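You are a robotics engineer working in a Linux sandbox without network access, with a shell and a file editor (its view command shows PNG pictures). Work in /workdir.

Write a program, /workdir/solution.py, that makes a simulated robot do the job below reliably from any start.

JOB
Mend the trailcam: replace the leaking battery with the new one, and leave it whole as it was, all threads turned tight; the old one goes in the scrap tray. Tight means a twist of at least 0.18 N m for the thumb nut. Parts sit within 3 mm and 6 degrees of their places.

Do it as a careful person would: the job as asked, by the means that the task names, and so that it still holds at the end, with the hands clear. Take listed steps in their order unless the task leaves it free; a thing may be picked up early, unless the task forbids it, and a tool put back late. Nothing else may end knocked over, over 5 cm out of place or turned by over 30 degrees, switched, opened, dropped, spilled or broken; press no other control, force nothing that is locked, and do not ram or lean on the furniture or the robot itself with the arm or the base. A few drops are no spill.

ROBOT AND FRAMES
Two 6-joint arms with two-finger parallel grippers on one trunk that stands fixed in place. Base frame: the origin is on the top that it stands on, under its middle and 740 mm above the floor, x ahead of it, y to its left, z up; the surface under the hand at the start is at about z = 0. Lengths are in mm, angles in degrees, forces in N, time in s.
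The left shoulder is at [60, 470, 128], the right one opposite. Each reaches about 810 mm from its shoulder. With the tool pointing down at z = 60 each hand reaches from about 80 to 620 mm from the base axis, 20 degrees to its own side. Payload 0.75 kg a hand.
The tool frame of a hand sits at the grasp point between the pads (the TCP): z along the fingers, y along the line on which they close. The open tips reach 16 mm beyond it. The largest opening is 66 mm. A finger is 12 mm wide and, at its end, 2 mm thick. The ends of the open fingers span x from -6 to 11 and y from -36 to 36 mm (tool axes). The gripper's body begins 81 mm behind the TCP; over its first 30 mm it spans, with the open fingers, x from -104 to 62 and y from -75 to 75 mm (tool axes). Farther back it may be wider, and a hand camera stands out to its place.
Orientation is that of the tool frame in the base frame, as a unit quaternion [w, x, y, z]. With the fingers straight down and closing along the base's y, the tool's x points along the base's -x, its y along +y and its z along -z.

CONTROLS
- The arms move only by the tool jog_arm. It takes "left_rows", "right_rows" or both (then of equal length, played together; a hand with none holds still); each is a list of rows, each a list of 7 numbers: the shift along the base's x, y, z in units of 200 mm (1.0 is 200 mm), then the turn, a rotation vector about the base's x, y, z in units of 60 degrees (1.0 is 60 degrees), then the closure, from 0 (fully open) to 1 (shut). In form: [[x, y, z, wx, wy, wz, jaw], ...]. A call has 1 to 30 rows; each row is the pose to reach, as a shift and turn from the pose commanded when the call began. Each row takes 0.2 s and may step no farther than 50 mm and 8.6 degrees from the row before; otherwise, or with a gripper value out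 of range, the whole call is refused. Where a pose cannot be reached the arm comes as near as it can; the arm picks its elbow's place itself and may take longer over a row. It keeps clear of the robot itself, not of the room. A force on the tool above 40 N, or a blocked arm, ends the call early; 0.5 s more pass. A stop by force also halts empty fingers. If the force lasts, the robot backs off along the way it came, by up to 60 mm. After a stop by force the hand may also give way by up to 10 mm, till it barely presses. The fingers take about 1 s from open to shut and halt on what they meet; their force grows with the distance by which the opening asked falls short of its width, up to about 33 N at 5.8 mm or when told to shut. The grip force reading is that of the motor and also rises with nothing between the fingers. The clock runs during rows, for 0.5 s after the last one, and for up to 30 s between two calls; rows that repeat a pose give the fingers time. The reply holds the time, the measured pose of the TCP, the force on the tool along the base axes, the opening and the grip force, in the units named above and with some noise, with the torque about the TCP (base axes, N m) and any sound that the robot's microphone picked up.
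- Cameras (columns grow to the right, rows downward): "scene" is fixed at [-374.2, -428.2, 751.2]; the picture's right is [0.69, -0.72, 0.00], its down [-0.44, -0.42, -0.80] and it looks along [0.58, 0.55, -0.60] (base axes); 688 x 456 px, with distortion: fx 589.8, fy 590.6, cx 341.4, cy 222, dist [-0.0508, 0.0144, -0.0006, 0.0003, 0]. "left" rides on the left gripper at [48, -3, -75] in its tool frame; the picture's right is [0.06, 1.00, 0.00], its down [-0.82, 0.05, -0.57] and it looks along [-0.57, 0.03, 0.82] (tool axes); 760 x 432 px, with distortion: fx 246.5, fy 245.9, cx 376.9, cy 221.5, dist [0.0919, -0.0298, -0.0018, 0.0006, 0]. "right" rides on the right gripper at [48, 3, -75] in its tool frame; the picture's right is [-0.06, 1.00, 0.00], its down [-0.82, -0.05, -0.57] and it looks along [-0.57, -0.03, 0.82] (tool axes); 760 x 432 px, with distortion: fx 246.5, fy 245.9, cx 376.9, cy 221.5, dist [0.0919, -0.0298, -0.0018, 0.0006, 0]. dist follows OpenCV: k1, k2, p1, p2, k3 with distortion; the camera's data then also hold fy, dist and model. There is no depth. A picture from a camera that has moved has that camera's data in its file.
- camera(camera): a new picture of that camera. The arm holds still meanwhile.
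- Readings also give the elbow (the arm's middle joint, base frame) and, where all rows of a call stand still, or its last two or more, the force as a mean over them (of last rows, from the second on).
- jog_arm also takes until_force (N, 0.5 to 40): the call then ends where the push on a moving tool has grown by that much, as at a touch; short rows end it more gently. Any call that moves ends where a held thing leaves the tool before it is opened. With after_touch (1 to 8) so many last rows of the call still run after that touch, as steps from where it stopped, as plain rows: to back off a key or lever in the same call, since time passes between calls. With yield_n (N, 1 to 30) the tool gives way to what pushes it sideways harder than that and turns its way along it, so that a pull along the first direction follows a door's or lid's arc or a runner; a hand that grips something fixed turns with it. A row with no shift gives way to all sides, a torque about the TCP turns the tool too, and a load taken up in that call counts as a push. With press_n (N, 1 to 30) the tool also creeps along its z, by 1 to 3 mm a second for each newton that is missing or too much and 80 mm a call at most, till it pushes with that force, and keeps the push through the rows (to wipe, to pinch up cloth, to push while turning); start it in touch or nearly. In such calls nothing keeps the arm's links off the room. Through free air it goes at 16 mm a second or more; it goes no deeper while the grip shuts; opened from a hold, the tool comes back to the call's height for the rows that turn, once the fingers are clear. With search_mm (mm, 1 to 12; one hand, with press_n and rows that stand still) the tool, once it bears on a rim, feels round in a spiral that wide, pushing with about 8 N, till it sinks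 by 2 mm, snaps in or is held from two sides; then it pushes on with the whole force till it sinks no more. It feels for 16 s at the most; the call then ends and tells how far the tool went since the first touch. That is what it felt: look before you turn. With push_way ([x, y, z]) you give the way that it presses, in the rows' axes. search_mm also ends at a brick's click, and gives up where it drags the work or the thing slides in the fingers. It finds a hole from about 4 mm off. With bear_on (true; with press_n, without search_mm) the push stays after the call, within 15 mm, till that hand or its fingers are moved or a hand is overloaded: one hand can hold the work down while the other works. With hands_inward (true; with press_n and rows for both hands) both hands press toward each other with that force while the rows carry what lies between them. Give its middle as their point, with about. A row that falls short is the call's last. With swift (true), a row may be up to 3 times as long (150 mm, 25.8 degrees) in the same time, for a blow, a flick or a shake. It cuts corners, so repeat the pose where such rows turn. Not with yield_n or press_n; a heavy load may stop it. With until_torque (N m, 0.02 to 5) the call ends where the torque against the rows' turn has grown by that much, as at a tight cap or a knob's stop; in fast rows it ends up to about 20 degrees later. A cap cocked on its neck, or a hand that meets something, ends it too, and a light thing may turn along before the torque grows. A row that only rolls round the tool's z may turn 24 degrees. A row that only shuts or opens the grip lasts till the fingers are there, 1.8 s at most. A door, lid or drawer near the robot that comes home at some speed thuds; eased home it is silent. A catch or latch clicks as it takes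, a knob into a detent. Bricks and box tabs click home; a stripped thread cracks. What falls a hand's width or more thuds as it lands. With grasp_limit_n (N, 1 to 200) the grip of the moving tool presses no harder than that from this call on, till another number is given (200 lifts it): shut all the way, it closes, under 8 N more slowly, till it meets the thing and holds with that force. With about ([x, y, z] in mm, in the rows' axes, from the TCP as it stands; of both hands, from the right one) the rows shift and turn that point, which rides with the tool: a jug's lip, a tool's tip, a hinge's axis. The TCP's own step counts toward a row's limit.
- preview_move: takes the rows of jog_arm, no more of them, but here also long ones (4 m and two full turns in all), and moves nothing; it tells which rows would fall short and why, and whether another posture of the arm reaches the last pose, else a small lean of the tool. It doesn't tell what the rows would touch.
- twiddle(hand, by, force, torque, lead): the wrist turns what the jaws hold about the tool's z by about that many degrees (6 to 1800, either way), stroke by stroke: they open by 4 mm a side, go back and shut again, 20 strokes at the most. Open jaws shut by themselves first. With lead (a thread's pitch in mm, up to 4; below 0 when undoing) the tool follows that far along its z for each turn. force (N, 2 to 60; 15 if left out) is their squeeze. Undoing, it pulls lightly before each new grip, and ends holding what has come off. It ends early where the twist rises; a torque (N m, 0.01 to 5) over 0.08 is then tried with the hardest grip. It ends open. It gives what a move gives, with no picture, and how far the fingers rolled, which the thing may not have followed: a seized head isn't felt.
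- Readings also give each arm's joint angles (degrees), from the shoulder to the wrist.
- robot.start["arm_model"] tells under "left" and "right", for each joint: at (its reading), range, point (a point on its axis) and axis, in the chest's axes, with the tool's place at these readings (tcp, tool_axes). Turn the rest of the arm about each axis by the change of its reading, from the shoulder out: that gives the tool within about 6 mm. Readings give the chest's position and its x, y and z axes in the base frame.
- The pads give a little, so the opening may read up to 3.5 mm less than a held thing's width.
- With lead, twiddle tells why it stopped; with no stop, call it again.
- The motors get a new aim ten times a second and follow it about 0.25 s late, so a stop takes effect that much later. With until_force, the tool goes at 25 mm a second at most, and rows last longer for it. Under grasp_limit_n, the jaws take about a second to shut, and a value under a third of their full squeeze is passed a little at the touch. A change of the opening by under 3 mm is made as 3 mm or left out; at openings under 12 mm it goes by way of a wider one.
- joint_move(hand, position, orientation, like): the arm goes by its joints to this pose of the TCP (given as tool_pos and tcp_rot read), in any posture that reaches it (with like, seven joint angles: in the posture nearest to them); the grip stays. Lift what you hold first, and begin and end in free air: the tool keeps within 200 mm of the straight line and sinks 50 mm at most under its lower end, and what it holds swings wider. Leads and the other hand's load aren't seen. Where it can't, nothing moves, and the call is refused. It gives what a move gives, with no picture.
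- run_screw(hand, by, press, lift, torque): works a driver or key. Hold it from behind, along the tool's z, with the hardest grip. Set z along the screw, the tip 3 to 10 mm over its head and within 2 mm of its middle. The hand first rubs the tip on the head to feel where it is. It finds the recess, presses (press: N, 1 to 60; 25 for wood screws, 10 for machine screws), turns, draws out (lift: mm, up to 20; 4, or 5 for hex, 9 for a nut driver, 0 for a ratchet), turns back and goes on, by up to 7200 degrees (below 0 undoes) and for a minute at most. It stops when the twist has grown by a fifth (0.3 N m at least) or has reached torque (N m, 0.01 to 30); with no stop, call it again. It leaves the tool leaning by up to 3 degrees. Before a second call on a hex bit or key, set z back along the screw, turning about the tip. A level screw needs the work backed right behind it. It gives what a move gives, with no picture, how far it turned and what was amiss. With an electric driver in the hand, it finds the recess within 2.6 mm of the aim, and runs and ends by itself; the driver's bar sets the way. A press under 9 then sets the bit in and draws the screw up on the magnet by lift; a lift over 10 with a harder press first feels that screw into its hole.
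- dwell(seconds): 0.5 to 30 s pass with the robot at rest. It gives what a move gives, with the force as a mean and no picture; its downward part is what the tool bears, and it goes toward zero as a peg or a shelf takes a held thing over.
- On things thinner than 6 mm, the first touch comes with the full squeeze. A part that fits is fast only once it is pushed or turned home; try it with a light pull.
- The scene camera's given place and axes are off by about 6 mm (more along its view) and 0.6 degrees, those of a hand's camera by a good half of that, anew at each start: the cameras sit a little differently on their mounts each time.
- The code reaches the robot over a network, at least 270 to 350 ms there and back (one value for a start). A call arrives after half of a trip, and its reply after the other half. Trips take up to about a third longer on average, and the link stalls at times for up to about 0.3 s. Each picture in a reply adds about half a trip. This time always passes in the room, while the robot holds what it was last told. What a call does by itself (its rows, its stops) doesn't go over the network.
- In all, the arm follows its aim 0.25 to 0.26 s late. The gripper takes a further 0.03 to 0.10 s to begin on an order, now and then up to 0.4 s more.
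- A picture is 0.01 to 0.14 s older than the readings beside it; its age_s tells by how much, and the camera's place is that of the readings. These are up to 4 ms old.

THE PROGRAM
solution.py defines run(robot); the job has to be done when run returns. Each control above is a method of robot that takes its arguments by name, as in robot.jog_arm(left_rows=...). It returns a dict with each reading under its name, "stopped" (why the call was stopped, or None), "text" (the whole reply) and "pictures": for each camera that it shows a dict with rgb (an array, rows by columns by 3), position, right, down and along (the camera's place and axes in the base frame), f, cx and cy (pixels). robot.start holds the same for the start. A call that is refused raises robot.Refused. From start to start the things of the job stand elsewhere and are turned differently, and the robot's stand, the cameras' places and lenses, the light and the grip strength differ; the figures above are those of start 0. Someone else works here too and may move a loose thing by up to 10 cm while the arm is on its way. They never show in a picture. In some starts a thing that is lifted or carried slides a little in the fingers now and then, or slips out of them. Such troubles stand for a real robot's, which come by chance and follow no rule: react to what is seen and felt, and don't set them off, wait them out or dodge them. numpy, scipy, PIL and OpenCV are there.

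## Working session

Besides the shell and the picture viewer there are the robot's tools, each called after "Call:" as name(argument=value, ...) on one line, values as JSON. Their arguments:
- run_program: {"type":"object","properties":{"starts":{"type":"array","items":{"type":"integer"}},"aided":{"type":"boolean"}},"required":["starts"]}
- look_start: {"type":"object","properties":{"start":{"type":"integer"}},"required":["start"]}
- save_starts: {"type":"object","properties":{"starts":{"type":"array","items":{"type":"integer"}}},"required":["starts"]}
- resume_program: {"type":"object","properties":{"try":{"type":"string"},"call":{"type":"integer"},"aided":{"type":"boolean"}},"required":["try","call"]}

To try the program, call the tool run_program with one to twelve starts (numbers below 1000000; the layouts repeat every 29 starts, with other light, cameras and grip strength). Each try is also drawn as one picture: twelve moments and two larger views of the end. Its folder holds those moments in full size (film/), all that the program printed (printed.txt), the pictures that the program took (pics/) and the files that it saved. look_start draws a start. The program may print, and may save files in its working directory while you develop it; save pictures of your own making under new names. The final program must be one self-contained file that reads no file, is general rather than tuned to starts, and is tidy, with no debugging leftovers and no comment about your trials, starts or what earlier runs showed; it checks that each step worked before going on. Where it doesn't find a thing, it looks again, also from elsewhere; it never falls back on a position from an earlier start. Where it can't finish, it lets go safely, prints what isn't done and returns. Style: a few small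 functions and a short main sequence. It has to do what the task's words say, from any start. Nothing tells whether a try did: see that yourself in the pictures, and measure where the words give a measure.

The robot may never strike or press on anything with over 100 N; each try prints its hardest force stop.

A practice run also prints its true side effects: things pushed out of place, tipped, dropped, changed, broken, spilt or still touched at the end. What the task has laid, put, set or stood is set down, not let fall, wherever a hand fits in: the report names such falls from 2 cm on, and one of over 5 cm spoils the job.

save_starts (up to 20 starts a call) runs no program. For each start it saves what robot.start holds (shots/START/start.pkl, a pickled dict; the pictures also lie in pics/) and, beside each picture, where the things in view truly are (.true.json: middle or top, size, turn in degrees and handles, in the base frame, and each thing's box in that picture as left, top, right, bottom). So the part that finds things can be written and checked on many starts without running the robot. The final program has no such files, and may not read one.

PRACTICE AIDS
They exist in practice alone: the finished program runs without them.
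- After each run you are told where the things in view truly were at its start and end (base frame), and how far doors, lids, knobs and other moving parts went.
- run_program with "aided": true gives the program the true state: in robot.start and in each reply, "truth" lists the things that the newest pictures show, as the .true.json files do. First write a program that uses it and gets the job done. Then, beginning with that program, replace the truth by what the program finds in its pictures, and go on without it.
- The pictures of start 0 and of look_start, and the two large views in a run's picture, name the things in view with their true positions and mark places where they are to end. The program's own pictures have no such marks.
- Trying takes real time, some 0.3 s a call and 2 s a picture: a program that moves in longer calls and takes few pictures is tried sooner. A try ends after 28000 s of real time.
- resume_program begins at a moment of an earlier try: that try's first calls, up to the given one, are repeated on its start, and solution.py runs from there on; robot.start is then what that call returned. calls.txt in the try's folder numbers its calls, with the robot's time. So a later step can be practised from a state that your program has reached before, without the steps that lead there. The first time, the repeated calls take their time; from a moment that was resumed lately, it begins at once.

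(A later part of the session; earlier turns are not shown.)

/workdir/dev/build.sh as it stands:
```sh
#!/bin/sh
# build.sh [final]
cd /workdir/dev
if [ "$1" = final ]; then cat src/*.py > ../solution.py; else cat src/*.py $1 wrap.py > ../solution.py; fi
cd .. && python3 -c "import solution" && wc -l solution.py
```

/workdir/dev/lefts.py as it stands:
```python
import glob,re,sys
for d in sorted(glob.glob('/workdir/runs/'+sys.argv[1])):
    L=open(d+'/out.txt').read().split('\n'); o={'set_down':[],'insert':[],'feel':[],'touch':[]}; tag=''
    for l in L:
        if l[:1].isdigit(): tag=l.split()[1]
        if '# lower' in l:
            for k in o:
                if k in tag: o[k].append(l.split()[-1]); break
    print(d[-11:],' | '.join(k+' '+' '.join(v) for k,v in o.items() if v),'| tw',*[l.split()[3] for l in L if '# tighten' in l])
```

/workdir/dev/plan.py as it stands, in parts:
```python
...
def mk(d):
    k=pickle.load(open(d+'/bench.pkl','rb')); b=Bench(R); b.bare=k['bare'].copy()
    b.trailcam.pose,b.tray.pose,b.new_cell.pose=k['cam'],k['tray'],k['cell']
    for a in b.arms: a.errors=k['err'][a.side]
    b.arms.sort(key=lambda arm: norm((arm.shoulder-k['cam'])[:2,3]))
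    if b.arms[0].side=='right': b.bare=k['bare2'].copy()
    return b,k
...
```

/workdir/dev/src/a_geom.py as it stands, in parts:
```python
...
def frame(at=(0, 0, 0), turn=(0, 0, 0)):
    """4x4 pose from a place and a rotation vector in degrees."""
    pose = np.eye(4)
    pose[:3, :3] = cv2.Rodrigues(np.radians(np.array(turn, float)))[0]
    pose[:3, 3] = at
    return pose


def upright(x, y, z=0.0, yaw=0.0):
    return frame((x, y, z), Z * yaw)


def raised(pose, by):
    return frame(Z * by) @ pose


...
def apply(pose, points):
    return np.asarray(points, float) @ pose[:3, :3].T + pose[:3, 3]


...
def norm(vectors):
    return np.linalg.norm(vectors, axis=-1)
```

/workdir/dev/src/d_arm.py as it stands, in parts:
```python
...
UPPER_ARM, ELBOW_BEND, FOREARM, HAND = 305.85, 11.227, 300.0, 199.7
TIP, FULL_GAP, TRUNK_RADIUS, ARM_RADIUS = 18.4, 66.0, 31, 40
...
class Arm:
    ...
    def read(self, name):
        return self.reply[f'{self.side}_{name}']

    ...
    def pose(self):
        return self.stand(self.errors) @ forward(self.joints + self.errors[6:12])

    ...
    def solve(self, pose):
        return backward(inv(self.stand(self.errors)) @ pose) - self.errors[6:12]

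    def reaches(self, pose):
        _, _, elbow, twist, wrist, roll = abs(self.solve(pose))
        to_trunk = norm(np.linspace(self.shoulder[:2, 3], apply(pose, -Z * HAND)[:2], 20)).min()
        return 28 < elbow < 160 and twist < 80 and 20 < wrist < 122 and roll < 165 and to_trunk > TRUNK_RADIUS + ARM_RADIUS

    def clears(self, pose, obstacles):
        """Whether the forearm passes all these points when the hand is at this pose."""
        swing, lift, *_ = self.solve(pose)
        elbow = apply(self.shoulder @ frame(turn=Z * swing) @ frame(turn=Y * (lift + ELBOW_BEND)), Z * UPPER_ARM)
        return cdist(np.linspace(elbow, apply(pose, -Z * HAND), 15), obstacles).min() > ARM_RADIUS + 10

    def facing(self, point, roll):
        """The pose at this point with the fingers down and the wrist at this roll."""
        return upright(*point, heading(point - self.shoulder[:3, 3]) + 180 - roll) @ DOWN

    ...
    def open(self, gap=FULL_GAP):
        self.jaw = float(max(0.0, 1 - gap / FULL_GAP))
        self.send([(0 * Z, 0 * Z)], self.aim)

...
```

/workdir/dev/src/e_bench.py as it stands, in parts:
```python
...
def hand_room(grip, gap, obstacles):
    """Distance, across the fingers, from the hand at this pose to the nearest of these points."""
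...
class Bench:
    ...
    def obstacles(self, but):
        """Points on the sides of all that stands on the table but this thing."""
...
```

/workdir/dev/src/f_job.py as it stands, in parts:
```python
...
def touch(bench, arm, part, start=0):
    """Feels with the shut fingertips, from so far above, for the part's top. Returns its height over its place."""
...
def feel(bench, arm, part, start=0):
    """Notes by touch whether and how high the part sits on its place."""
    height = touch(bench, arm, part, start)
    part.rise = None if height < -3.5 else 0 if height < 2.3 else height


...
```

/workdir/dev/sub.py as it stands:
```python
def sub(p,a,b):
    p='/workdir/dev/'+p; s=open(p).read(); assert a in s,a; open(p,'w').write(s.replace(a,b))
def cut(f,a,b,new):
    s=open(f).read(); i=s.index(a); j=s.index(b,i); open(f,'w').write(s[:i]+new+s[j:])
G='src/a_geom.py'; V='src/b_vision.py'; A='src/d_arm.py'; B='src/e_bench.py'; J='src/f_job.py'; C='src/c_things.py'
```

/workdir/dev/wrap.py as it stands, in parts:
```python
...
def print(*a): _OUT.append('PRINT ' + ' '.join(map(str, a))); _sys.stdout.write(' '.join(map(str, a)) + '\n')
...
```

Call:
run_program(starts=[124,125,126,127,128,129,130,131,132,133,134,141])

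```text
start 124: the program ran to its end; ended at 1701 s after 787 calls; force stops 0; side effects: none; picture: runs/037_start124/film.png
truly, at the start (base frame, mm): new battery middle [143.0, -161.0, 25.0], turned -46.0 degrees; top cover middle [140.0, 70.0, 145.0], turned -90.0 degrees; thumb nut middle [140.0, 126.0, 174.0], turned -90.0 degrees; thumb nut middle [140.0, 14.0, 174.0], turned -90.0 degrees; cam scrap top [83.0, 251.0, 4.0], turned 7.0 degrees; leaflet middle [434.0, 401.0, 133.0], turned -91.0 degrees; mug middle [498.0, -443.0, 48.0], turned -60.0 degrees; scrap tray middle [83.0, 251.0, 13.0], turned 7.0 degrees
truly, at the end (base frame, mm): top cover middle [141.0, 71.0, 145.0], turned -90.0 degrees; thumb nut middle [140.0, 126.0, 174.0], turned 127.0 degrees; thumb nut middle [140.0, 14.0, 174.0], turned 131.0 degrees; leaking battery middle [82.0, 250.0, 29.0], turned -82.0 degrees; cam scrap top [83.0, 250.0, 4.0], turned 7.0 degrees; leaflet middle [434.0, 401.0, 133.0], turned -91.0 degrees; mug middle [498.0, -443.0, 48.0], turned -60.0 degrees; scrap tray middle [83.0, 250.0, 13.0], turned 7.0 degrees
fit new battery: it has been moved
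The trailcam is mended.

start 125: the program ran to its end; ended at 1587 s after 750 calls; force stops 0; side effects: none; picture: runs/037_start125/film.png
truly, at the start (base frame, mm): new battery middle [-2.0, -174.0, 25.0], turned -57.0 degrees; top cover middle [190.0, 20.0, 145.0], turned -90.0 degrees; thumb nut middle [190.0, 76.0, 174.0], turned -90.0 degrees; thumb nut middle [190.0, -36.0, 174.0], turned -90.0 degrees; cam scrap top [174.0, 285.0, 4.0], turned -78.0 degrees; scrap tray middle [174.0, 285.0, 13.0], turned -78.0 degrees; mug middle [548.0, -493.0, 48.0], turned -60.0 degrees; leaflet middle [474.0, 413.0, 133.0], turned -105.0 degrees
truly, at the end (base frame, mm): top cover middle [190.0, 20.0, 145.0], turned -90.0 degrees; thumb nut middle [190.0, 76.0, 174.0], turned 135.0 degrees; thumb nut middle [190.0, -36.0, 174.0], turned 132.0 degrees; leaking battery middle [175.0, 283.0, 29.0], turned -58.0 degrees; cam scrap top [174.0, 284.0, 4.0], turned -78.0 degrees; leaflet middle [474.0, 413.0, 133.0], turned -105.0 degrees; scrap tray middle [174.0, 284.0, 13.0], turned -78.0 degrees; mug middle [548.0, -493.0, 48.0], turned -60.0 degrees
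The trailcam is mended.

start 126: the program ran to its end; ended at 1673 s after 800 calls; force stops 0; side effects: none; picture: runs/037_start126/film.png
truly, at the start (base frame, mm): new battery middle [128.0, 62.0, 25.0], turned -74.0 degrees; top cover middle [290.0, 120.0, 145.0], turned -90.0 degrees; thumb nut middle [290.0, 176.0, 174.0], turned -90.0 degrees; thumb nut middle [290.0, 64.0, 174.0], turned -90.0 degrees; cam scrap top [257.0, 343.0, 4.0], turned -101.0 degrees; leaflet middle [522.0, 446.0, 133.0], turned -102.0 degrees; scrap tray middle [257.0, 343.0, 13.0], turned -101.0 degrees
truly, at the end (base frame, mm): top cover middle [290.0, 121.0, 145.0], turned -90.0 degrees; thumb nut middle [290.0, 176.0, 174.0], turned 119.0 degrees; thumb nut middle [290.0, 64.0, 174.0], turned 107.0 degrees; leaking battery middle [258.0, 344.0, 29.0], turned -20.0 degrees; scrap tray middle [258.0, 343.0, 13.0], turned -101.0 degrees; leaflet middle [522.0, 446.0, 133.0], turned -102.0 degrees
The trailcam is mended.

start 127: the program ran to its end; ended at 1445 s after 659 calls; force stops 0; side effects: none; picture: runs/037_start127/film.png
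truly, at the start (base frame, mm): new battery middle [129.0, 106.0, 25.0], turned -96.0 degrees; top cover middle [290.0, 120.0, 145.0], turned -90.0 degrees; thumb nut middle [290.0, 176.0, 174.0], turned -90.0 degrees; thumb nut middle [290.0, 64.0, 174.0], turned -90.0 degrees; cam scrap top [215.0, 258.0, 4.0], turned 3.0 degrees; scrap tray middle [215.0, 258.0, 13.0], turned 3.0 degrees
truly, at the end (base frame, mm): top cover middle [290.0, 120.0, 145.0], turned -90.0 degrees; thumb nut middle [290.0, 176.0, 174.0], turned 149.0 degrees; thumb nut middle [290.0, 64.0, 174.0], turned 60.0 degrees; leaking battery middle [216.0, 256.0, 29.0], turned -145.0 degrees; cam scrap top [215.0, 258.0, 4.0], turned 3.0 degrees; scrap tray middle [215.0, 258.0, 13.0], turned 3.0 degrees; leaflet middle [625.0, 394.0, 133.0], turned -83.0 degrees
The trailcam is mended.

start 128: the program ran to its end; ended at 1563 s after 728 calls; force stops 0; side effects: none; picture: runs/037_start128/film.png
truly, at the start (base frame, mm): new battery middle [167.0, 245.0, 25.0], turned -82.0 degrees; top cover middle [240.0, 120.0, 145.0], turned -90.0 degrees; thumb nut middle [240.0, 176.0, 174.0], turned -90.0 degrees; thumb nut middle [240.0, 64.0, 174.0], turned -90.0 degrees; cam scrap top [76.0, 162.0, 4.0], turned 67.0 degrees; leaflet middle [568.0, 461.0, 133.0], turned -78.0 degrees; mug middle [598.0, -393.0, 48.0], turned -60.0 degrees
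truly, at the end (base frame, mm): top cover middle [241.0, 120.0, 145.0], turned -90.0 degrees; thumb nut middle [240.0, 176.0, 174.0], turned 115.0 degrees; thumb nut middle [240.0, 64.0, 174.0], turned 141.0 degrees; leaking battery middle [77.0, 161.0, 29.0], turned -93.0 degrees; cam scrap top [76.0, 161.0, 4.0], turned 67.0 degrees; leaflet middle [568.0, 461.0, 133.0], turned -78.0 degrees; mug middle [598.0, -393.0, 48.0], turned -60.0 degrees
The trailcam is mended.

start 129: the program ran to its end; ended at 756 s after 354 calls; force stops 0; side effects: none; picture: runs/037_start129/film.png
truly, at the start (base frame, mm): new battery middle [242.0, 32.0, 25.0], turned 63.0 degrees; top cover middle [140.0, 70.0, 145.0], turned -90.0 degrees; thumb nut middle [140.0, 126.0, 174.0], turned -90.0 degrees; thumb nut middle [140.0, 14.0, 174.0], turned -90.0 degrees; cam scrap top [14.0, 304.0, 4.0], turned -98.0 degrees; leaflet middle [391.0, 383.0, 133.0], turned -96.0 degrees; mug middle [498.0, -443.0, 48.0], turned -60.0 degrees; scrap tray middle [14.0, 304.0, 13.0], turned -98.0 degrees
truly, at the end (base frame, mm): battery middle [140.0, 100.0, 122.0], turned -90.0 degrees; battery middle [140.0, 40.0, 122.0], turned -90.0 degrees; new battery middle [242.0, 32.0, 25.0], turned 63.0 degrees; contact bar middle [234.0, 574.0, 6.0], turned 90.0 degrees; top cover middle [396.0, 55.0, 20.0], turned 0.0 degrees; thumb nut middle [163.0, 289.0, 9.0], turned 5.0 degrees; thumb nut middle [109.0, 252.0, 9.0], turned 73.0 degrees; leaking battery middle [166.0, -142.0, 25.0], turned -50.0 degrees; cam scrap top [14.0, 304.0, 4.0], turned -98.0 degrees; leaflet middle [391.0, 383.0, 133.0], turned -96.0 degrees; mug middle [498.0, -443.0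, 48.0], turned -60.0 degrees; scrap tray middle [14.0, 304.0, 13.0], turned -98.0 degrees
Stopped, as no hand can get at the scrap tray. Not done: scrap leaking battery, fit new battery, fit contact bar, fit cover, fit thumb nut, fit thumb nut

start 130: the program ran to its end; ended at 1501 s after 711 calls; force stops 0; side effects: none; picture: runs/037_start130/film.png
truly, at the start (base frame, mm): new battery middle [271.0, 184.0, 25.0], turned -102.0 degrees; top cover middle [140.0, 70.0, 145.0], turned -90.0 degrees; thumb nut middle [140.0, 126.0, 174.0], turned -90.0 degrees; thumb nut middle [140.0, 14.0, 174.0], turned -90.0 degrees; cam scrap top [177.0, 230.0, 4.0], turned 64.0 degrees; leaflet middle [432.0, 361.0, 133.0], turned -92.0 degrees; mug middle [498.0, -443.0, 48.0], turned -60.0 degrees; scrap tray middle [177.0, 230.0, 13.0], turned 64.0 degrees
truly, at the end (base frame, mm): top cover middle [139.0, 69.0, 145.0], turned -90.0 degrees; thumb nut middle [140.0, 126.0, 174.0], turned 130.0 degrees; thumb nut middle [140.0, 14.0, 174.0], turned 58.0 degrees; leaflet middle [432.0, 361.0, 133.0], turned -92.0 degrees; mug middle [498.0, -443.0, 48.0], turned -60.0 degrees; scrap tray middle [177.0, 229.0, 13.0], turned 64.0 degrees
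fit cover: it has been moved
The trailcam is mended.

start 131: the program ran to its end; ended at 1554 s after 729 calls; force stops 0; side effects: none; picture: runs/037_start131/film.png
truly, at the start (base frame, mm): new battery middle [155.0, -68.0, 25.0], turned -59.0 degrees; top cover middle [290.0, 120.0, 145.0], turned -90.0 degrees; thumb nut middle [290.0, 176.0, 174.0], turned -90.0 degrees; thumb nut middle [290.0, 64.0, 174.0], turned -90.0 degrees; cam scrap top [226.0, 261.0, 4.0], turned 53.0 degrees; scrap tray middle [226.0, 261.0, 13.0], turned 53.0 degrees; leaflet middle [574.0, 420.0, 133.0], turned -108.0 degrees
truly, at the end (base frame, mm): top cover middle [291.0, 120.0, 145.0], turned -90.0 degrees; thumb nut middle [290.0, 176.0, 174.0], turned 105.0 degrees; thumb nut middle [290.0, 64.0, 174.0], turned 107.0 degrees; leaking battery middle [226.0, 261.0, 29.0], turned 164.0 degrees; scrap tray middle [226.0, 261.0, 13.0], turned 53.0 degrees; leaflet middle [574.0, 420.0, 133.0], turned -108.0 degrees
The trailcam is mended.

start 132: the program ran to its end; ended at 1435 s after 684 calls; force stops 0; side effects: none; picture: runs/037_start132/film.png
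truly, at the start (base frame, mm): new battery middle [173.0, 59.0, 25.0], turned 43.0 degrees; top cover middle [290.0, 120.0, 145.0], turned -90.0 degrees; thumb nut middle [290.0, 176.0, 174.0], turned -90.0 degrees; thumb nut middle [290.0, 64.0, 174.0], turned -90.0 degrees; cam scrap top [283.0, 287.0, 4.0], turned -134.0 degrees; scrap tray middle [283.0, 287.0, 13.0], turned -134.0 degrees; leaflet middle [625.0, 410.0, 133.0], turned -84.0 degrees
truly, at the end (base frame, mm): top cover middle [289.0, 121.0, 145.0], turned -90.0 degrees; thumb nut middle [290.0, 176.0, 174.0], turned 124.0 degrees; thumb nut middle [290.0, 64.0, 174.0], turned 120.0 degrees; leaking battery middle [283.0, 287.0, 29.0], turned -24.0 degrees; cam scrap top [284.0, 287.0, 4.0], turned -134.0 degrees; scrap tray middle [284.0, 287.0, 13.0], turned -134.0 degrees; leaflet middle [625.0, 410.0, 133.0], turned -84.0 degrees
fit cover: it has been moved
The trailcam is mended.

start 133: the program ran to its end; ended at 1436 s after 676 calls; force stops 0; side effects: none; picture: runs/037_start133/film.png
truly, at the start (base frame, mm): new battery middle [182.0, -132.0, 25.0], turned -30.0 degrees; top cover middle [240.0, 120.0, 145.0], turned -90.0 degrees; thumb nut middle [240.0, 176.0, 174.0], turned -90.0 degrees; thumb nut middle [240.0, 64.0, 174.0], turned -90.0 degrees; cam scrap top [358.0, 335.0, 4.0], turned -119.0 degrees; scrap tray middle [358.0, 335.0, 13.0], turned -119.0 degrees; mug middle [598.0, -393.0, 48.0], turned -60.0 degrees; leaflet middle [581.0, 500.0, 133.0], turned -82.0 degrees
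truly, at the end (base frame, mm): top cover middle [241.0, 119.0, 145.0], turned -90.0 degrees; thumb nut middle [240.0, 176.0, 174.0], turned 101.0 degrees; thumb nut middle [240.0, 64.0, 174.0], turned 127.0 degrees; scrap tray middle [359.0, 335.0, 13.0], turned -119.0 degrees; leaflet middle [581.0, 500.0, 133.0], turned -82.0 degrees; mug middle [598.0, -393.0, 48.0], turned -60.0 degrees
fit new battery: it has been moved
The trailcam is mended.

start 134: the program ran to its end; ended at 1644 s after 769 calls; force stops 0; side effects: none; picture: runs/037_start134/film.png
truly, at the start (base frame, mm): new battery middle [179.0, -124.0, 25.0], turned 62.0 degrees; top cover middle [290.0, 70.0, 145.0], turned -90.0 degrees; thumb nut middle [290.0, 126.0, 174.0], turned -90.0 degrees; thumb nut middle [290.0, 14.0, 174.0], turned -90.0 degrees; cam scrap top [244.0, 254.0, 4.0], turned -54.0 degrees; leaflet middle [511.0, 373.0, 133.0], turned -111.0 degrees; scrap tray middle [244.0, 254.0, 13.0], turned -54.0 degrees; mug middle [648.0, -443.0, 48.0], turned -60.0 degrees
truly, at the end (base frame, mm): top cover middle [290.0, 71.0, 145.0], turned -90.0 degrees; thumb nut middle [290.0, 126.0, 174.0], turned 104.0 degrees; thumb nut middle [290.0, 14.0, 174.0], turned 110.0 degrees; leaking battery middle [244.0, 253.0, 29.0], turned -54.0 degrees; cam scrap top [244.0, 254.0, 4.0], turned -54.0 degrees; leaflet middle [511.0, 373.0, 133.0], turned -111.0 degrees; scrap tray middle [244.0, 254.0, 13.0], turned -54.0 degrees
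scrap leaking battery: stopped in row 8 (left hand): the held thing left the tool; the commanded pose is now the measured one
The trailcam is mended.

start 141: the program ran to its end; ended at 1717 s after 793 calls; force stops 0; side effects: none; picture: runs/037_start141/film.png
truly, at the start (base frame, mm): new battery middle [138.0, -175.0, 25.0], turned -45.0 degrees; top cover middle [140.0, 70.0, 145.0], turned -90.0 degrees; thumb nut middle [140.0, 126.0, 174.0], turned -90.0 degrees; thumb nut middle [140.0, 14.0, 174.0], turned -90.0 degrees; cam scrap top [59.0, 270.0, 4.0], turned 68.0 degrees; leaflet middle [386.0, 477.0, 133.0], turned -101.0 degrees; mug middle [498.0, -443.0, 48.0], turned -60.0 degrees; scrap tray middle [59.0, 270.0, 13.0], turned 68.0 degrees
truly, at the end (base frame, mm): top cover middle [140.0, 70.0, 145.0], turned -90.0 degrees; thumb nut middle [140.0, 126.0, 174.0], turned 129.0 degrees; thumb nut middle [140.0, 14.0, 174.0], turned 128.0 degrees; leaking battery middle [61.0, 272.0, 29.0], turned -82.0 degrees; cam scrap top [59.0, 269.0, 4.0], turned 68.0 degrees; leaflet middle [386.0, 477.0, 133.0], turned -101.0 degrees; mug middle [498.0, -443.0, 48.0], turned -60.0 degrees; scrap tray middle [59.0, 269.0, 13.0], turned 68.0 degrees
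fit new battery: it has been moved
The trailcam is mended.
```

```bash
cd /workdir/dev; python3 lefts.py '037_*' | cut -c1-260; cat > t_tray.py <<'EOF'
from plan import *
for d in sorted(glob.glob('/workdir/runs/01[567]_start*')):
    b,k=mk(d); c=b.cells[1]; ob=b.obstacles(b.tray); arm=[a for a in b.arms if a.side=='left'][0]
    tall=ob[ob[:,2]>150]; o=[]
    for yaw in range(0,360,10):
        g=b.tray.pose@upright(0,0,0,yaw)@c.grip
        swing,lift,*_=arm.solve(g)
        elbow = apply(arm.shoulder @ frame(turn=Z * swing) @ frame(turn=Y * (lift + ELBOW_BEND)), Z * UPPER_ARM)
        D=cdist(np.linspace(elbow, apply(g, -Z * HAND), 15), tall)
        o.append((hand_room(g,46,ob),arm.reaches(g),arm.reaches(raised(g,65)),D.min(),tall[D.min(0).argmin()],arm.solve(g)))
    r=max(o,key=lambda r:(r[1],r[0])); print(d[-2:],b.tray.pose[:2,3].round(),'room %.0f'%r[0],r[1],r[2],'fore %.0f'%r[3],r[4],r[5].round(), sum(x[1] and x[0]>-6 for x in o))
EOF
python3 t_tray.py; grep "hover\|survey" ../runs/037_start129/out.txt | grep "#" | cut -c1-250
```

```text
37_start124 set_down -1.0 -0.2 2.1 1.4 0.6 0.5 2.6 | insert 9.5 0.3 0.0 4.9 10.1 4.7 | feel 0.4 0.1 0.2 0.8 1.1 | touch -0.6 | tw 0.29 0.34
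37_start125 set_down -0.9 -0.1 3.4 0.7 0.8 0.5 | insert 6.5 1.6 4.3 4.1 0.5 10.2 9.9 3.8 4.5 | feel 0.1 0.2 0.1 0.8 1.0 | touch 0.3 | tw 0.34 0.30
37_start126 set_down -1.9 -2.6 1.4 -0.3 0.4 | insert 7.4 1.4 4.6 4.2 4.1 4.1 4.2 2.5 16.5 4.2 5.1 4.3 4.4 4.0 0.3 5.5 4.9 | feel 0.1 0.2 0.2 0.8 0.9 | touch 0.3 | tw 0.31 0.30
37_start127 set_down 0.3 0.1 1.5 3.0 0.4 | insert 6.7 1.1 0.3 5.0 5.6 | feel -0.2 -0.1 0.1 0.7 0.9 | touch -0.0 | tw 0.31 0.29
37_start128 set_down -0.3 -0.8 1.1 1.4 1.1 -0.9 | insert 7.0 18.9 18.7 0.5 4.0 3.9 -0.1 4.6 4.6 | feel -0.1 -0.2 -0.1 0.7 0.6 | touch -0.3 | tw 0.30 0.34
37_start129 set_down -1.6 -1.4 1.4 4.8 -0.0 2.1 | touch -0.5 | tw
37_start130 set_down -1.7 -1.1 2.0 1.7 0.9 1.9 | insert 7.4 1.2 4.4 4.2 0.3 5.0 4.7 | feel -0.1 -0.2 -0.1 0.8 0.8 | touch -0.2 | tw 0.30 0.31
37_start131 set_down -0.2 0.3 3.7 1.8 1.0 | insert 8.5 19.2 1.1 4.7 4.7 4.5 4.3 0.3 4.9 11.0 5.4 | feel 0.2 0.2 0.1 0.9 1.2 | touch 0.1 | tw 0.32 0.30
37_start132 set_down -1.1 -1.7 2.0 1.2 1.2 | insert 5.4 18.7 1.1 0.4 10.6 4.2 4.4 | feel 0.1 0.3 0.1 0.8 1.1 | touch -0.0 | tw 0.34 0.30
37_start133 set_down -0.8 -0.8 3.1 0.9 1.8 | insert 4.1 1.3 0.9 5.4 5.0 | feel 0.0 0.1 0.0 0.8 1.2 | touch 0.5 | tw 0.31 0.33
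37_start134 set_down -0.7 -0.6 2.5 3.7 1.9 0.4 | insert 5.8 19.0 18.8 18.5 0.6 0.1 4.7 4.8 | feel 0.1 0.2 -0.0 -0.1 0.8 1.0 | touch -0.4 | tw 0.29 0.33
37_start141 set_down -0.3 -0.8 1.8 1.3 -0.2 -0.6 -0.3 | insert 6.6 19.5 19.1 1.0 0.4 5.0 4.9 | feel -0.0 0.1 0.2 0.9 1.0 | touch 0.3 | tw 0.29 0.31
29 [111. 157.] room 41 True True fore 131 [ 78. 408. 270.] [-79.   2. 123.  -5.  54. -89.] 29
30 [274. 350.] room 85 True True fore 99 [114. 438. 270.] [-29.  -9. 137.  -0.  51. -34.] 33
31 [245. 269.] room 54 True True fore 113 [102. 426. 270.] [ -47.   -5.  132.   -1.   50. -130.] 33
32 [ 34. 263.] room 61 True True fore 74 [ 48. 408. 270.] [-98. -17. 144.   1.  52.  70.] 33
33 [102. 248.] room 74 True True fore 86 [ 78. 408. 270.] [-80. -13. 141.   1.  53.  65.] 33
34 [178. 273.] room 43 True True fore 84 [ 90. 414. 270.] [-57. -14. 141.  -2.  53. 160.] 33
35 [302. 227.] room 32 True True fore 138 [239.3  130.44 181.7 ] [ -44.    7.  117.    3.   56. -114.] 28
36 [124. 310.] room 32 True True fore 49 [ 78. 408. 270.] [-69. -25. 151.  -0.  55.  95.] 27
37 [ 93. 256.] room 43 True True fore 79 [ 78. 408. 270.] [-81. -16. 143.  -5.  55.  78.] 32
38 [177. 286.] room 80 True True fore 80 [ 90. 414. 270.] [-58. -15. 142.   0.  53.  88.] 33
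39 [255. 342.] room 78 True True fore 91 [114. 438. 270.] [-33. -12. 139.  -0.  52. -25.] 33
40 [218. 254.] room 16 True True fore 108 [ 90. 414. 270.] [-54.  -6. 134.   3.  54. 152.] 22
41 [ 76. 161.] room 63 True True fore 129 [ 66. 408. 270.] [-88.   1. 125.   1.  54. 101.] 33
42 [ 13. 309.] room 31 True True fore 48 [ 42. 408. 270.] [-106.  -25.  151.    0.   54.    1.] 25
43 [178. 230.] room 21 True True fore 108 [ 90. 414. 270.] [ -64.   -6.  133.    0.   53. -151.] 22
44 [219. 257.] room 9 True True fore 107 [ 90. 414. 270.] [ -53.   -7.  134.    2.   51. -164.] 19
45 [279. 290.] room 24 True True fore 117 [114. 438. 270.] [ -39.   -4.  131.   -1.   51. -127.] 22
46 [358. 333.] room 92 True True fore 136 [120. 450. 270.] [ -24.    4.  121.    2.   55. -156.] 33
47 [243. 256.] room 48 True True fore 117 [ 96. 420. 270.] [ -49.   -4.  131.    0.   53. -147.] 31
48 [193. 201.] room 4 True True fore 112 [141.53 134.77 181.7 ] [ -63.   -1.  127.   -0.   53. -152.] 16
49 [227. 269.] room 17 True True fore 105 [ 96. 420. 270.] [ -50.   -8.  135.    1.   52. -164.] 22
50 [ 51. 228.] room 35 True True fore 94 [ 54. 408. 270.] [-92. -11. 139.   2.  51. 148.] 29
51 [139. 262.] room 72 True True fore 82 [ 78. 408. 270.] [-70. -14. 142.   3.  53.  86.] 33
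52 [257. 299.] room 86 True True fore 109 [108. 432. 270.] [-41.  -6. 134.   0.  52. -41.] 33
53 [278. 378.] room 99 True True fore 94 [120. 450. 270.] [-23. -11. 138.   3.  52.  -1.] 33
54 [ 64. 272.] room 56 True True fore 67 [ 66. 408. 270.] [-88. -19. 146.  -4.  53. -94.] 33
55 [ 96. 275.] room 28 True True fore 66 [ 78. 408. 270.] [ -79.  -20.  146.   -4.   51. -120.] 26
56 [ 91. 230.] room 22 True True fore 93 [ 72. 408. 270.] [-82. -11. 139.  -5.  56. 160.] 23
57 [137. 278.] room 22 True True fore 70 [ 78. 408. 270.] [ -67.  -18.  145.    1.   54. -160.] 23
      # survey left [137.1  69.3   0. ] yaw 89.7 z [0. 0. 1.] [ 0.    0.    1.63  0.95 -0.06 -0.   -0.23 -0.65 -0.31 -0.08  0.51  0.28  0.12 -0.12 -0.19  0.11 -0.15  0.  ]
      # hover left scrap tray None grip None
      # survey right [137.1  69.3   0. ] yaw 89.7 z [0. 0. 1.] [-8.91 -0.89  5.44 -0.69 -0.26 -0.05 -0.01  0.41 -0.22 -1.83 -0.07 -1.32  0.15  0.16 -0.09  0.11 -0.21 -0.02]
      # hover right leaking battery [306.  -23.9   0. ] yaw -120.1 z [0. 0. 1.] grip [307.5 -21.3  53.5] yaw -120.1 z [ 0.  0. -1.]
      # hover right scrap tray None grip None
```

```bash
cd /workdir/dev; cat > e_tmp.py <<'EOF'
from sub import *
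cut(A,"    def clears","    def facing",'''    def clears(self, pose, obstacles):
        """Whether the forearm passes these points, apart from the arm's own foot, when the hand is at this pose."""
        swing, lift, *_ = self.solve(pose)
        elbow = apply(self.shoulder @ frame(turn=Z * swing) @ frame(turn=Y * (lift + ELBOW_BEND)), Z * UPPER_ARM)
        others = obstacles[norm(obstacles[:, :2] - self.shoulder[:2, 3]) > 100]
        return (cdist(np.linspace(elbow, apply(pose, -Z * HAND), 15), others) > ARM_RADIUS + 10).all()

''')
sub(J,"""    height = touch(bench, arm, part, start)
    part.rise = None if height < -3.5 else 0 if height < 2.3 else height
""","""    height, play = touch(bench, arm, part, start), 1.2 if part is bench.cover else 2.3
    part.rise = None if height < -3.5 else 0 if height < play else height
""")
s=open(G).read()
open(G,'w').write('''"""Mends the trailcam: opens it, swaps its leaking battery for the new one, and closes it tight again.

The hand cameras fit the things' outlines. The trailcam's outline also corrects the arms' readings.
Heights and seats are checked by touch, the nuts by their twist. The sequence is in run, at the end.
"""
'''+s)
EOF
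python3 e_tmp.py; ./build.sh; grep -n "PRINT" -B6 -A40 ../runs/037_start134/out.txt | grep -v "# \(move\|fit\|settle\|sight\)" | head -48 | cut -c1-190
```

```text
1438 solution.py
562-255 take/take_off/grasp/settle/move t=555.7 l p=[289.6, 66.6, 148.7] j7=-27.1 F=[-2.4, 3.1, -2.9] Tz=0.05 gap=45.8/0.0 
565-256 take/take_off/grasp/close_on/shut t=557.2 l p=[289.9, 66.7, 148.9] j7=-27.0 F=[0.0, 0.3, 0.2] Tz=-0.01 gap=24.6/32.8 
566-257 scrap/take/take_off/lift/move t=560.0 l p=[289.8, 66.9, 176.9] j7=-27.0 F=[-4.0, 6.4, -3.0] Tz=0.0 gap=0.0/25.5 {'stopped': 'stopped in row 8 (left hand): the held thing left the too
567:PRINT scrap leaking battery: stopped in row 8 (left hand): the held thing left the tool; the commanded pose is now the measured one
568-258 recover/open t=561.3 l p=[290.5, 65.8, 177.0] j7=-27.0 F=[1.7, -2.3, 2.3] Tz=0.02 gap=5.9/0.0 
569-259 recover/move t=565.7 l p=[291.5, 64.3, 247.7] j7=-27.0 F=[-6.2, 12.6, -7.4] Tz=0.0 gap=5.9/0.0 
571-260 recover/reset_aim t=566.8 l p=[291.8, 64.2, 247.8] j7=-27.0 F=[1.3, -2.0, -0.7] Tz=-0.05 gap=5.9/0.2 
572-261 recover/retrieve/open t=568.7 l p=[291.3, 64.0, 247.9] j7=-27.0 F=[1.8, -5.3, 1.5] Tz=0.05 gap=66.0/0.0 
573-262 recover/retrieve/look_at/travel/move t=574.1 l p=[344.8, 50.4, 246.0] j7=-141.8 F=[-5.0, 8.0, -5.1] Tz=0.01 gap=66.0/0.0 
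575-263 recover/retrieve/look_at/look PICTURE left
576-264 recover/retrieve/look_at/travel/move t=578.4 l p=[336.7, 108.1, 242.1] j7=-84.0 F=[5.4, -6.6, 3.6] Tz=0.04 gap=66.0/0.1 
578-265 recover/retrieve/look_at/look PICTURE left
579-266 recover/retrieve/look_at/travel/move t=582.5 l p=[285.6, 129.6, 241.8] j7=-25.9 F=[6.5, -9.1, 5.1] Tz=0.01 gap=66.0/0.1 
581-267 recover/retrieve/look_at/look PICTURE left
582-268 recover/retrieve/look_at/travel/move t=587.0 l p=[241.3, 106.2, 244.6] j7=31.7 F=[-1.1, 5.6, -4.3] Tz=-0.05 gap=66.0/0.0 
584-269 recover/retrieve/look_at/look PICTURE left
585-270 recover/retrieve/look_at/travel/move t=591.4 l p=[233.5, 49.3, 242.4] j7=90.8 F=[0.7, -3.1, 0.6] Tz=0.01 gap=66.0/0.1 
587-271 recover/retrieve/look_at/look PICTURE left
588-272 recover/retrieve/look_at/travel/move t=595.5 l p=[272.5, 25.4, 244.6] j7=147.0 F=[0.3, -0.1, -0.5] Tz=-0.02 gap=66.0/0.1 
590-273 recover/retrieve/look_at/look PICTURE left
591-      # locate leaking battery [290.1  69.1  96.9] yaw 90.2 z [-0.03  0.    1.  ] rel [-0.7 -0.6 -0.1] yaw 0.0 z [0.   0.03 1.  ]
592-274 retrieve/feel/touch/travel/move t=608.0 l p=[281.7, 48.7, 234.0] j7=51.0 F=[6.6, -14.6, 4.0] Tz=0.02 gap=66.0/0.1 
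593-275 retrieve/feel/touch/travel/move t=612.0 l p=[290.4, 68.2, 223.1] j7=-27.3 F=[2.8, -4.5, 0.5] Tz=0.01 gap=66.0/0.2 
595-276 recover/retrieve/feel/touch/shut t=613.9 l p=[290.2, 68.2, 223.3] j7=-27.3 F=[1.9, -3.1, -0.6] Tz=-0.04 gap=0.0/25.7 
596-277 retrieve/feel/touch/settle/move t=615.6 l p=[289.5, 68.9, 220.3] j7=-27.3 F=[0.0, -0.9, -0.7] Tz=-0.01 gap=0.0/25.5 
599-278 retrieve/feel/touch/lower/move t=617.6 l p=[289.6, 70.0, 217.8] j7=-27.3 F=[6.6, -10.9, 5.6] Tz=-0.02 gap=0.0/25.6 
601-279 retrieve/feel/touch/lower/move t=619.6 l p=[289.8, 70.0, 215.2] j7=-27.3 F=[1.1, -1.1, -1.4] Tz=-0.05 gap=0.0/26.0 
603-280 retrieve/feel/touch/lower/move t=621.7 l p=[289.8, 70.3, 213.1] j7=-27.3 F=[2.1, -3.9, 2.3] Tz=0.0 gap=0.0/26.0 
605-281 retrieve/feel/touch/lower/move t=623.7 l p=[289.6, 70.4, 211.3] j7=-27.2 F=[3.9, -6.5, 3.4] Tz=0.02 gap=0.0/25.9 
607-282 retrieve/feel/touch/lower/move t=625.7 l p=[289.7, 69.8, 208.0] j7=-27.2 F=[3.2, -4.7, 1.4] Tz=0.01 gap=0.0/25.7 
--
1629-765 fit/feel/touch/lower/move t=1634.2 l p=[289.5, 126.1, 199.2] j7=-31.1 F=[0.2, -0.2, 7.5] Tz=0.01 gap=0.0/25.7 
1631-      # lower left 1.0
1632-766 fit/feel/touch/move t=1636.0 l p=[289.7, 126.2, 212.5] j7=-31.1 F=[1.4, -1.1, 1.0] Tz=0.04 gap=0.0/25.3 
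1634-      # feel thumb nut rise 0
1635:PRINT The trailcam is mended.
1636-767 stand_clear/open t=1637.6 l p=[289.7, 126.1, 212.6] j7=-31.1 F=[0.7, -1.2, 0.3] Tz=-0.02 gap=5.9/0.0 
1637-768 stand_clear/withdraw/travel/move t=1639.9 l p=[289.1, 127.5, 322.1] j7=-31.2 F=[1.3, -2.7, 2.1] Tz=0.01 gap=5.9/0.1 
1639-769 stand_clear/withdraw/move t=1643.8 l p=[270.0, 423.1, 320.0] j7=1.3 F=[-3.5, 0.8, -3.3] Tz=0.01 gap=5.9/0.1 
1641-cpu 27.0
```

Call:
run_program(starts=[158,152,135,136,137,138,139,140,142,143,144,145])

```text
start 158: the program ran to its end; ended at 1054 s after 451 calls; force stops 0; side effects: none; picture: runs/038_start158/film.png
truly, at the start (base frame, mm): new battery middle [242.0, 32.0, 25.0], turned 63.0 degrees; top cover middle [140.0, 70.0, 145.0], turned -90.0 degrees; thumb nut middle [140.0, 126.0, 174.0], turned -90.0 degrees; thumb nut middle [140.0, 14.0, 174.0], turned -90.0 degrees; cam scrap top [14.0, 304.0, 4.0], turned -98.0 degrees; leaflet middle [391.0, 383.0, 133.0], turned -96.0 degrees; mug middle [498.0, -443.0, 48.0], turned -60.0 degrees; scrap tray middle [14.0, 304.0, 13.0], turned -98.0 degrees
truly, at the end (base frame, mm): battery middle [140.0, 100.0, 122.0], turned -90.0 degrees; battery middle [140.0, 40.0, 122.0], turned -90.0 degrees; new battery middle [154.0, 174.0, 25.0], turned -78.0 degrees; contact bar middle [218.0, 343.0, 6.0], turned -90.0 degrees; top cover middle [236.0, 578.0, 20.0], turned 90.0 degrees; thumb nut middle [163.0, 288.0, 9.0], turned 3.0 degrees; thumb nut middle [107.0, 250.0, 9.0], turned 74.0 degrees; leaking battery middle [16.0, 306.0, 29.0], turned -118.0 degrees; cam scrap top [14.0, 304.0, 4.0], turned -98.0 degrees; leaflet middle [391.0, 383.0, 133.0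], turned -96.0 degrees; mug middle [498.0, -443.0, 48.0], turned -60.0 degrees; scrap tray middle [14.0, 304.0, 13.0], turned -98.0 degrees
fit new battery: it has been moved
Stopped, as the new battery was not found. Not done: fit new battery, fit contact bar, fit cover, fit thumb nut, fit thumb nut

start 152: the program ran to its end; ended at 1474 s after 691 calls; force stops 0; side effects: none; picture: runs/038_start152/film.png
truly, at the start (base frame, mm): new battery middle [313.0, 68.0, 25.0], turned -49.0 degrees; top cover middle [190.0, 120.0, 145.0], turned -90.0 degrees; thumb nut middle [190.0, 176.0, 174.0], turned -90.0 degrees; thumb nut middle [190.0, 64.0, 174.0], turned -90.0 degrees; cam scrap top [122.0, 307.0, 4.0], turned -161.0 degrees; mug middle [548.0, -393.0, 48.0], turned -60.0 degrees; leaflet middle [524.0, 431.0, 133.0], turned -81.0 degrees; scrap tray middle [122.0, 307.0, 13.0], turned -161.0 degrees
truly, at the end (base frame, mm): top cover middle [190.0, 120.0, 145.0], turned -90.0 degrees; thumb nut middle [190.0, 176.0, 174.0], turned 131.0 degrees; thumb nut middle [190.0, 64.0, 174.0], turned 160.0 degrees; leaking battery middle [122.0, 305.0, 29.0], turned -60.0 degrees; cam scrap top [122.0, 306.0, 4.0], turned -161.0 degrees; leaflet middle [524.0, 431.0, 133.0], turned -81.0 degrees; scrap tray middle [122.0, 306.0, 13.0], turned -161.0 degrees; mug middle [548.0, -393.0, 48.0], turned -60.0 degrees
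fit thumb nut: it has been moved
The trailcam is mended.

start 135: the program ran to its end; ended at 1404 s after 682 calls; force stops 0; side effects: none; picture: runs/038_start135/film.png
truly, at the start (base frame, mm): new battery middle [267.0, 62.0, 25.0], turned 62.0 degrees; top cover middle [140.0, 70.0, 145.0], turned -90.0 degrees; thumb nut middle [140.0, 126.0, 174.0], turned -90.0 degrees; thumb nut middle [140.0, 14.0, 174.0], turned -90.0 degrees; cam scrap top [197.0, 203.0, 4.0], turned -100.0 degrees; leaflet middle [406.0, 421.0, 133.0], turned -94.0 degrees; mug middle [498.0, -443.0, 48.0], turned -60.0 degrees; scrap tray middle [197.0, 203.0, 13.0], turned -100.0 degrees
truly, at the end (base frame, mm): top cover middle [141.0, 70.0, 145.0], turned -90.0 degrees; thumb nut middle [140.0, 126.0, 174.0], turned 130.0 degrees; thumb nut middle [140.0, 14.0, 174.0], turned 100.0 degrees; leaking battery middle [200.0, 202.0, 29.0], turned 21.0 degrees; cam scrap top [198.0, 203.0, 4.0], turned -100.0 degrees; leaflet middle [406.0, 421.0, 133.0], turned -94.0 degrees; mug middle [498.0, -443.0, 48.0], turned -60.0 degrees; scrap tray middle [198.0, 203.0, 13.0], turned -100.0 degrees
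The trailcam is mended.

start 136: the program ran to its end; ended at 1471 s after 665 calls; force stops 0; side effects: none; picture: runs/038_start136/film.png
truly, at the start (base frame, mm): new battery middle [120.0, 187.0, 25.0], turned 5.0 degrees; top cover middle [290.0, 120.0, 145.0], turned -90.0 degrees; thumb nut middle [290.0, 176.0, 174.0], turned -90.0 degrees; thumb nut middle [290.0, 64.0, 174.0], turned -90.0 degrees; cam scrap top [230.0, 271.0, 4.0], turned -177.0 degrees; scrap tray middle [230.0, 271.0, 13.0], turned -177.0 degrees; leaflet middle [597.0, 440.0, 133.0], turned -107.0 degrees
truly, at the end (base frame, mm): top cover middle [291.0, 120.0, 145.0], turned -90.0 degrees; thumb nut middle [290.0, 176.0, 174.0], turned 134.0 degrees; leaking battery middle [232.0, 269.0, 29.0], turned 4.0 degrees; cam scrap top [231.0, 269.0, 4.0], turned -177.0 degrees; scrap tray middle [231.0, 269.0, 13.0], turned -177.0 degrees; leaflet middle [597.0, 440.0, 133.0], turned -107.0 degrees
The trailcam is mended.

start 137: the program ran to its end; ended at 1172 s after 568 calls; force stops 5, the hardest at 42 N; side effects: none; picture: runs/038_start137/film.png
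truly, at the start (base frame, mm): new battery middle [191.0, 223.0, 25.0], turned -26.0 degrees; top cover middle [140.0, 70.0, 145.0], turned -90.0 degrees; thumb nut middle [140.0, 126.0, 174.0], turned -90.0 degrees; thumb nut middle [140.0, 14.0, 174.0], turned -90.0 degrees; cam scrap top [58.0, 230.0, 4.0], turned -90.0 degrees; leaflet middle [369.0, 355.0, 133.0], turned -102.0 degrees; mug middle [498.0, -443.0, 48.0], turned -60.0 degrees; scrap tray middle [58.0, 230.0, 13.0], turned -90.0 degrees
truly, at the end (base frame, mm): top cover middle [140.0, 71.0, 145.0], turned -90.0 degrees; thumb nut middle [218.0, 613.0, 9.0], turned -15.0 degrees; leaking battery middle [59.0, 228.0, 29.0], turned -109.0 degrees; cam scrap top [58.0, 229.0, 4.0], turned -90.0 degrees; leaflet middle [369.0, 355.0, 133.0], turned -102.0 degrees; mug middle [498.0, -443.0, 48.0], turned -60.0 degrees; scrap tray middle [58.0, 229.0, 13.0], turned -90.0 degrees
fit thumb nut: stopped in row 3 (left hand): the force on the tool passed its limit at 41 N (the readings are from after the stop); the commanded pose is now the measured one
fit thumb nut: stopped in row 3 (left hand): the force on the tool passed its limit at 40 N (the readings are from after the stop); the commanded pose is now the measured one
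fit thumb nut: stopped in row 3 (left hand): the force on the tool passed its limit at 40 N (the readings are from after the stop); the commanded pose is now the measured one
fit thumb nut: stopped in row 4 (left hand): the force on the tool passed its limit at 42 N (the readings are from after the stop); the commanded pose is now the measured one
fit thumb nut: stopped in row 4 (left hand): the force on the tool passed its limit at 40 N (the readings are from after the stop); the commanded pose is now the measured one
Stopped, as the thumb nut could not be handled. Not done: fit thumb nut, fit thumb nut

start 138: the program ran to its end; ended at 1392 s after 658 calls; force stops 1, the hardest at 40 N; side effects: none; picture: runs/038_start138/film.png
truly, at the start (base frame, mm): new battery middle [113.0, 118.0, 25.0], turned -55.0 degrees; top cover middle [240.0, 70.0, 145.0], turned -90.0 degrees; thumb nut middle [240.0, 126.0, 174.0], turned -90.0 degrees; thumb nut middle [240.0, 14.0, 174.0], turned -90.0 degrees; cam scrap top [141.0, 265.0, 4.0], turned -53.0 degrees; scrap tray middle [141.0, 265.0, 13.0], turned -53.0 degrees; mug middle [598.0, -443.0, 48.0], turned -60.0 degrees; leaflet middle [537.0, 460.0, 133.0], turned -107.0 degrees
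truly, at the end (base frame, mm): top cover middle [239.0, 71.0, 145.0], turned -90.0 degrees; thumb nut middle [240.0, 126.0, 174.0], turned 111.0 degrees; thumb nut middle [240.0, 14.0, 174.0], turned 133.0 degrees; leaking battery middle [142.0, 265.0, 29.0], turned -63.0 degrees; cam scrap top [142.0, 264.0, 4.0], turned -53.0 degrees; leaflet middle [537.0, 460.0, 133.0], turned -107.0 degrees; scrap tray middle [142.0, 264.0, 13.0], turned -53.0 degrees; mug middle [598.0, -443.0, 48.0], turned -60.0 degrees
fit contact bar: stopped in row 1 (left hand): the force on the tool passed its limit at 40 N (the readings are from after the stop); the commanded pose is now the measured one
The trailcam is mended.

start 139: the program ran to its end; ended at 1469 s after 696 calls; force stops 0; side effects: none; picture: runs/038_start139/film.png
truly, at the start (base frame, mm): new battery middle [329.0, 58.0, 25.0], turned -67.0 degrees; top cover middle [240.0, 70.0, 145.0], turned -90.0 degrees; thumb nut middle [240.0, 126.0, 174.0], turned -90.0 degrees; thumb nut middle [240.0, 14.0, 174.0], turned -90.0 degrees; cam scrap top [259.0, 298.0, 4.0], turned -130.0 degrees; scrap tray middle [259.0, 298.0, 13.0], turned -130.0 degrees; leaflet middle [549.0, 398.0, 133.0], turned -90.0 degrees; mug middle [598.0, -443.0, 48.0], turned -60.0 degrees
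truly, at the end (base frame, mm): top cover middle [240.0, 70.0, 145.0], turned -90.0 degrees; thumb nut middle [240.0, 126.0, 174.0], turned 114.0 degrees; thumb nut middle [240.0, 14.0, 174.0], turned 146.0 degrees; leaking battery middle [258.0, 297.0, 29.0], turned -40.0 degrees; cam scrap top [260.0, 296.0, 4.0], turned -130.0 degrees; scrap tray middle [260.0, 296.0, 13.0], turned -130.0 degrees; leaflet middle [549.0, 398.0, 133.0], turned -90.0 degrees; mug middle [598.0, -443.0, 48.0], turned -60.0 degrees
The trailcam is mended.

start 140: the program ran to its end; ended at 1469 s after 678 calls; force stops 0; side effects: none; picture: runs/038_start140/film.png
truly, at the start (base frame, mm): new battery middle [318.0, 221.0, 25.0], turned -158.0 degrees; top cover middle [240.0, 70.0, 145.0], turned -90.0 degrees; thumb nut middle [240.0, 126.0, 174.0], turned -90.0 degrees; thumb nut middle [240.0, 14.0, 174.0], turned -90.0 degrees; cam scrap top [281.0, 384.0, 4.0], turned -111.0 degrees; leaflet middle [533.0, 435.0, 133.0], turned -88.0 degrees; scrap tray middle [281.0, 384.0, 13.0], turned -111.0 degrees; mug middle [598.0, -443.0, 48.0], turned -60.0 degrees
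truly, at the end (base frame, mm): top cover middle [240.0, 71.0, 145.0], turned -90.0 degrees; thumb nut middle [240.0, 126.0, 174.0], turned 111.0 degrees; thumb nut middle [240.0, 14.0, 174.0], turned 110.0 degrees; leaking battery middle [281.0, 383.0, 29.0], turned -21.0 degrees; cam scrap top [281.0, 384.0, 4.0], turned -111.0 degrees; scrap tray middle [281.0, 384.0, 13.0], turned -111.0 degrees; leaflet middle [533.0, 435.0, 133.0], turned -88.0 degrees; mug middle [598.0, -443.0, 48.0], turned -60.0 degrees
The trailcam is mended.

start 142: the program ran to its end; ended at 1546 s after 732 calls; force stops 0; side effects: none; picture: runs/038_start142/film.png
truly, at the start (base frame, mm): new battery middle [215.0, 257.0, 25.0], turned -131.0 degrees; top cover middle [190.0, 120.0, 145.0], turned -90.0 degrees; thumb nut middle [190.0, 176.0, 174.0], turned -90.0 degrees; thumb nut middle [190.0, 64.0, 174.0], turned -90.0 degrees; cam scrap top [101.0, 268.0, 4.0], turned -129.0 degrees; leaflet middle [417.0, 328.0, 133.0], turned -107.0 degrees; mug middle [548.0, -393.0, 48.0], turned -60.0 degrees; scrap tray middle [101.0, 268.0, 13.0], turned -129.0 degrees
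truly, at the end (base frame, mm): top cover middle [190.0, 121.0, 145.0], turned -90.0 degrees; thumb nut middle [190.0, 176.0, 174.0], turned 130.0 degrees; thumb nut middle [190.0, 64.0, 174.0], turned 115.0 degrees; leaking battery middle [102.0, 264.0, 29.0], turned -107.0 degrees; cam scrap top [101.0, 267.0, 4.0], turned -129.0 degrees; leaflet middle [417.0, 328.0, 133.0], turned -107.0 degrees; scrap tray middle [101.0, 267.0, 13.0], turned -129.0 degrees; mug middle [548.0, -393.0, 48.0], turned -60.0 degrees
The trailcam is mended.

start 143: the program ran to its end; ended at 1401 s after 658 calls; force stops 0; side effects: none; picture: runs/038_start143/film.png
truly, at the start (base frame, mm): new battery middle [287.0, 46.0, 25.0], turned -14.0 degrees; top cover middle [140.0, 70.0, 145.0], turned -90.0 degrees; thumb nut middle [140.0, 126.0, 174.0], turned -90.0 degrees; thumb nut middle [140.0, 14.0, 174.0], turned -90.0 degrees; cam scrap top [75.0, 225.0, 4.0], turned -170.0 degrees; leaflet middle [354.0, 383.0, 133.0], turned -98.0 degrees; mug middle [498.0, -443.0, 48.0], turned -60.0 degrees; scrap tray middle [75.0, 225.0, 13.0], turned -170.0 degrees
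truly, at the end (base frame, mm): contact bar middle [140.0, 71.0, 153.0], turned -90.0 degrees; top cover middle [141.0, 70.0, 145.0], turned -90.0 degrees; thumb nut middle [140.0, 126.0, 174.0], turned 118.0 degrees; thumb nut middle [140.0, 14.0, 174.0], turned 139.0 degrees; leaking battery middle [74.0, 225.0, 29.0], turned -120.0 degrees; cam scrap top [75.0, 225.0, 4.0], turned -170.0 degrees; leaflet middle [354.0, 383.0, 133.0], turned -98.0 degrees; mug middle [498.0, -443.0, 48.0], turned -60.0 degrees; scrap tray middle [75.0, 225.0, 13.0], turned -170.0 degrees
The trailcam is mended.

start 144: the program ran to its end; ended at 1472 s after 697 calls; force stops 0; side effects: none; picture: runs/038_start144/film.png
truly, at the start (base frame, mm): new battery middle [165.0, -163.0, 25.0], turned -155.0 degrees; top cover middle [190.0, 120.0, 145.0], turned -90.0 degrees; thumb nut middle [190.0, 176.0, 174.0], turned -90.0 degrees; thumb nut middle [190.0, 64.0, 174.0], turned -90.0 degrees; cam scrap top [138.0, 281.0, 4.0], turned -62.0 degrees; leaflet middle [488.0, 403.0, 133.0], turned -81.0 degrees; mug middle [548.0, -393.0, 48.0], turned -60.0 degrees; scrap tray middle [138.0, 281.0, 13.0], turned -62.0 degrees
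truly, at the end (base frame, mm): top cover middle [190.0, 121.0, 145.0], turned -90.0 degrees; thumb nut middle [190.0, 176.0, 174.0], turned 126.0 degrees; thumb nut middle [190.0, 64.0, 174.0], turned 137.0 degrees; leaking battery middle [136.0, 280.0, 29.0], turned -121.0 degrees; cam scrap top [138.0, 280.0, 4.0], turned -62.0 degrees; leaflet middle [488.0, 403.0, 133.0], turned -81.0 degrees; scrap tray middle [138.0, 280.0, 13.0], turned -62.0 degrees; mug middle [548.0, -393.0, 48.0], turned -60.0 degrees
The trailcam is mended.

start 145: the program ran to its end; ended at 1767 s after 830 calls; force stops 0; side effects: none; picture: runs/038_start145/film.png
truly, at the start (base frame, mm): new battery middle [149.0, -170.0, 25.0], turned -37.0 degrees; top cover middle [140.0, -30.0, 145.0], turned -90.0 degrees; thumb nut middle [140.0, 26.0, 174.0], turned -90.0 degrees; thumb nut middle [140.0, -86.0, 174.0], turned -90.0 degrees; leaflet middle [450.0, 368.0, 133.0], turned -103.0 degrees
truly, at the end (base frame, mm): battery middle [140.0, 0.0, 122.0], turned -90.0 degrees; battery middle [140.0, -60.0, 122.0], turned -90.0 degrees; contact bar middle [140.0, -30.0, 153.0], turned -90.0 degrees; top cover middle [139.0, -31.0, 145.0], turned -90.0 degrees; thumb nut middle [140.0, 26.0, 174.0], turned 132.0 degrees; thumb nut middle [140.0, -86.0, 174.0], turned 129.0 degrees; leaking battery middle [110.0, 154.0, 29.0], turned -142.0 degrees; cam scrap top [108.0, 153.0, 4.0], turned -53.0 degrees; leaflet middle [450.0, 368.0, 133.0], turned -103.0 degrees; mug middle [498.0, -543.0, 48.0], turned -60.0 degrees; scrap tray middle [108.0, 153.0, 13.0], turned -53.0 degrees
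remove cover: stopped in row 11 (right hand): the held thing left the tool; the commanded pose is now the measured one
The trailcam is mended.
```

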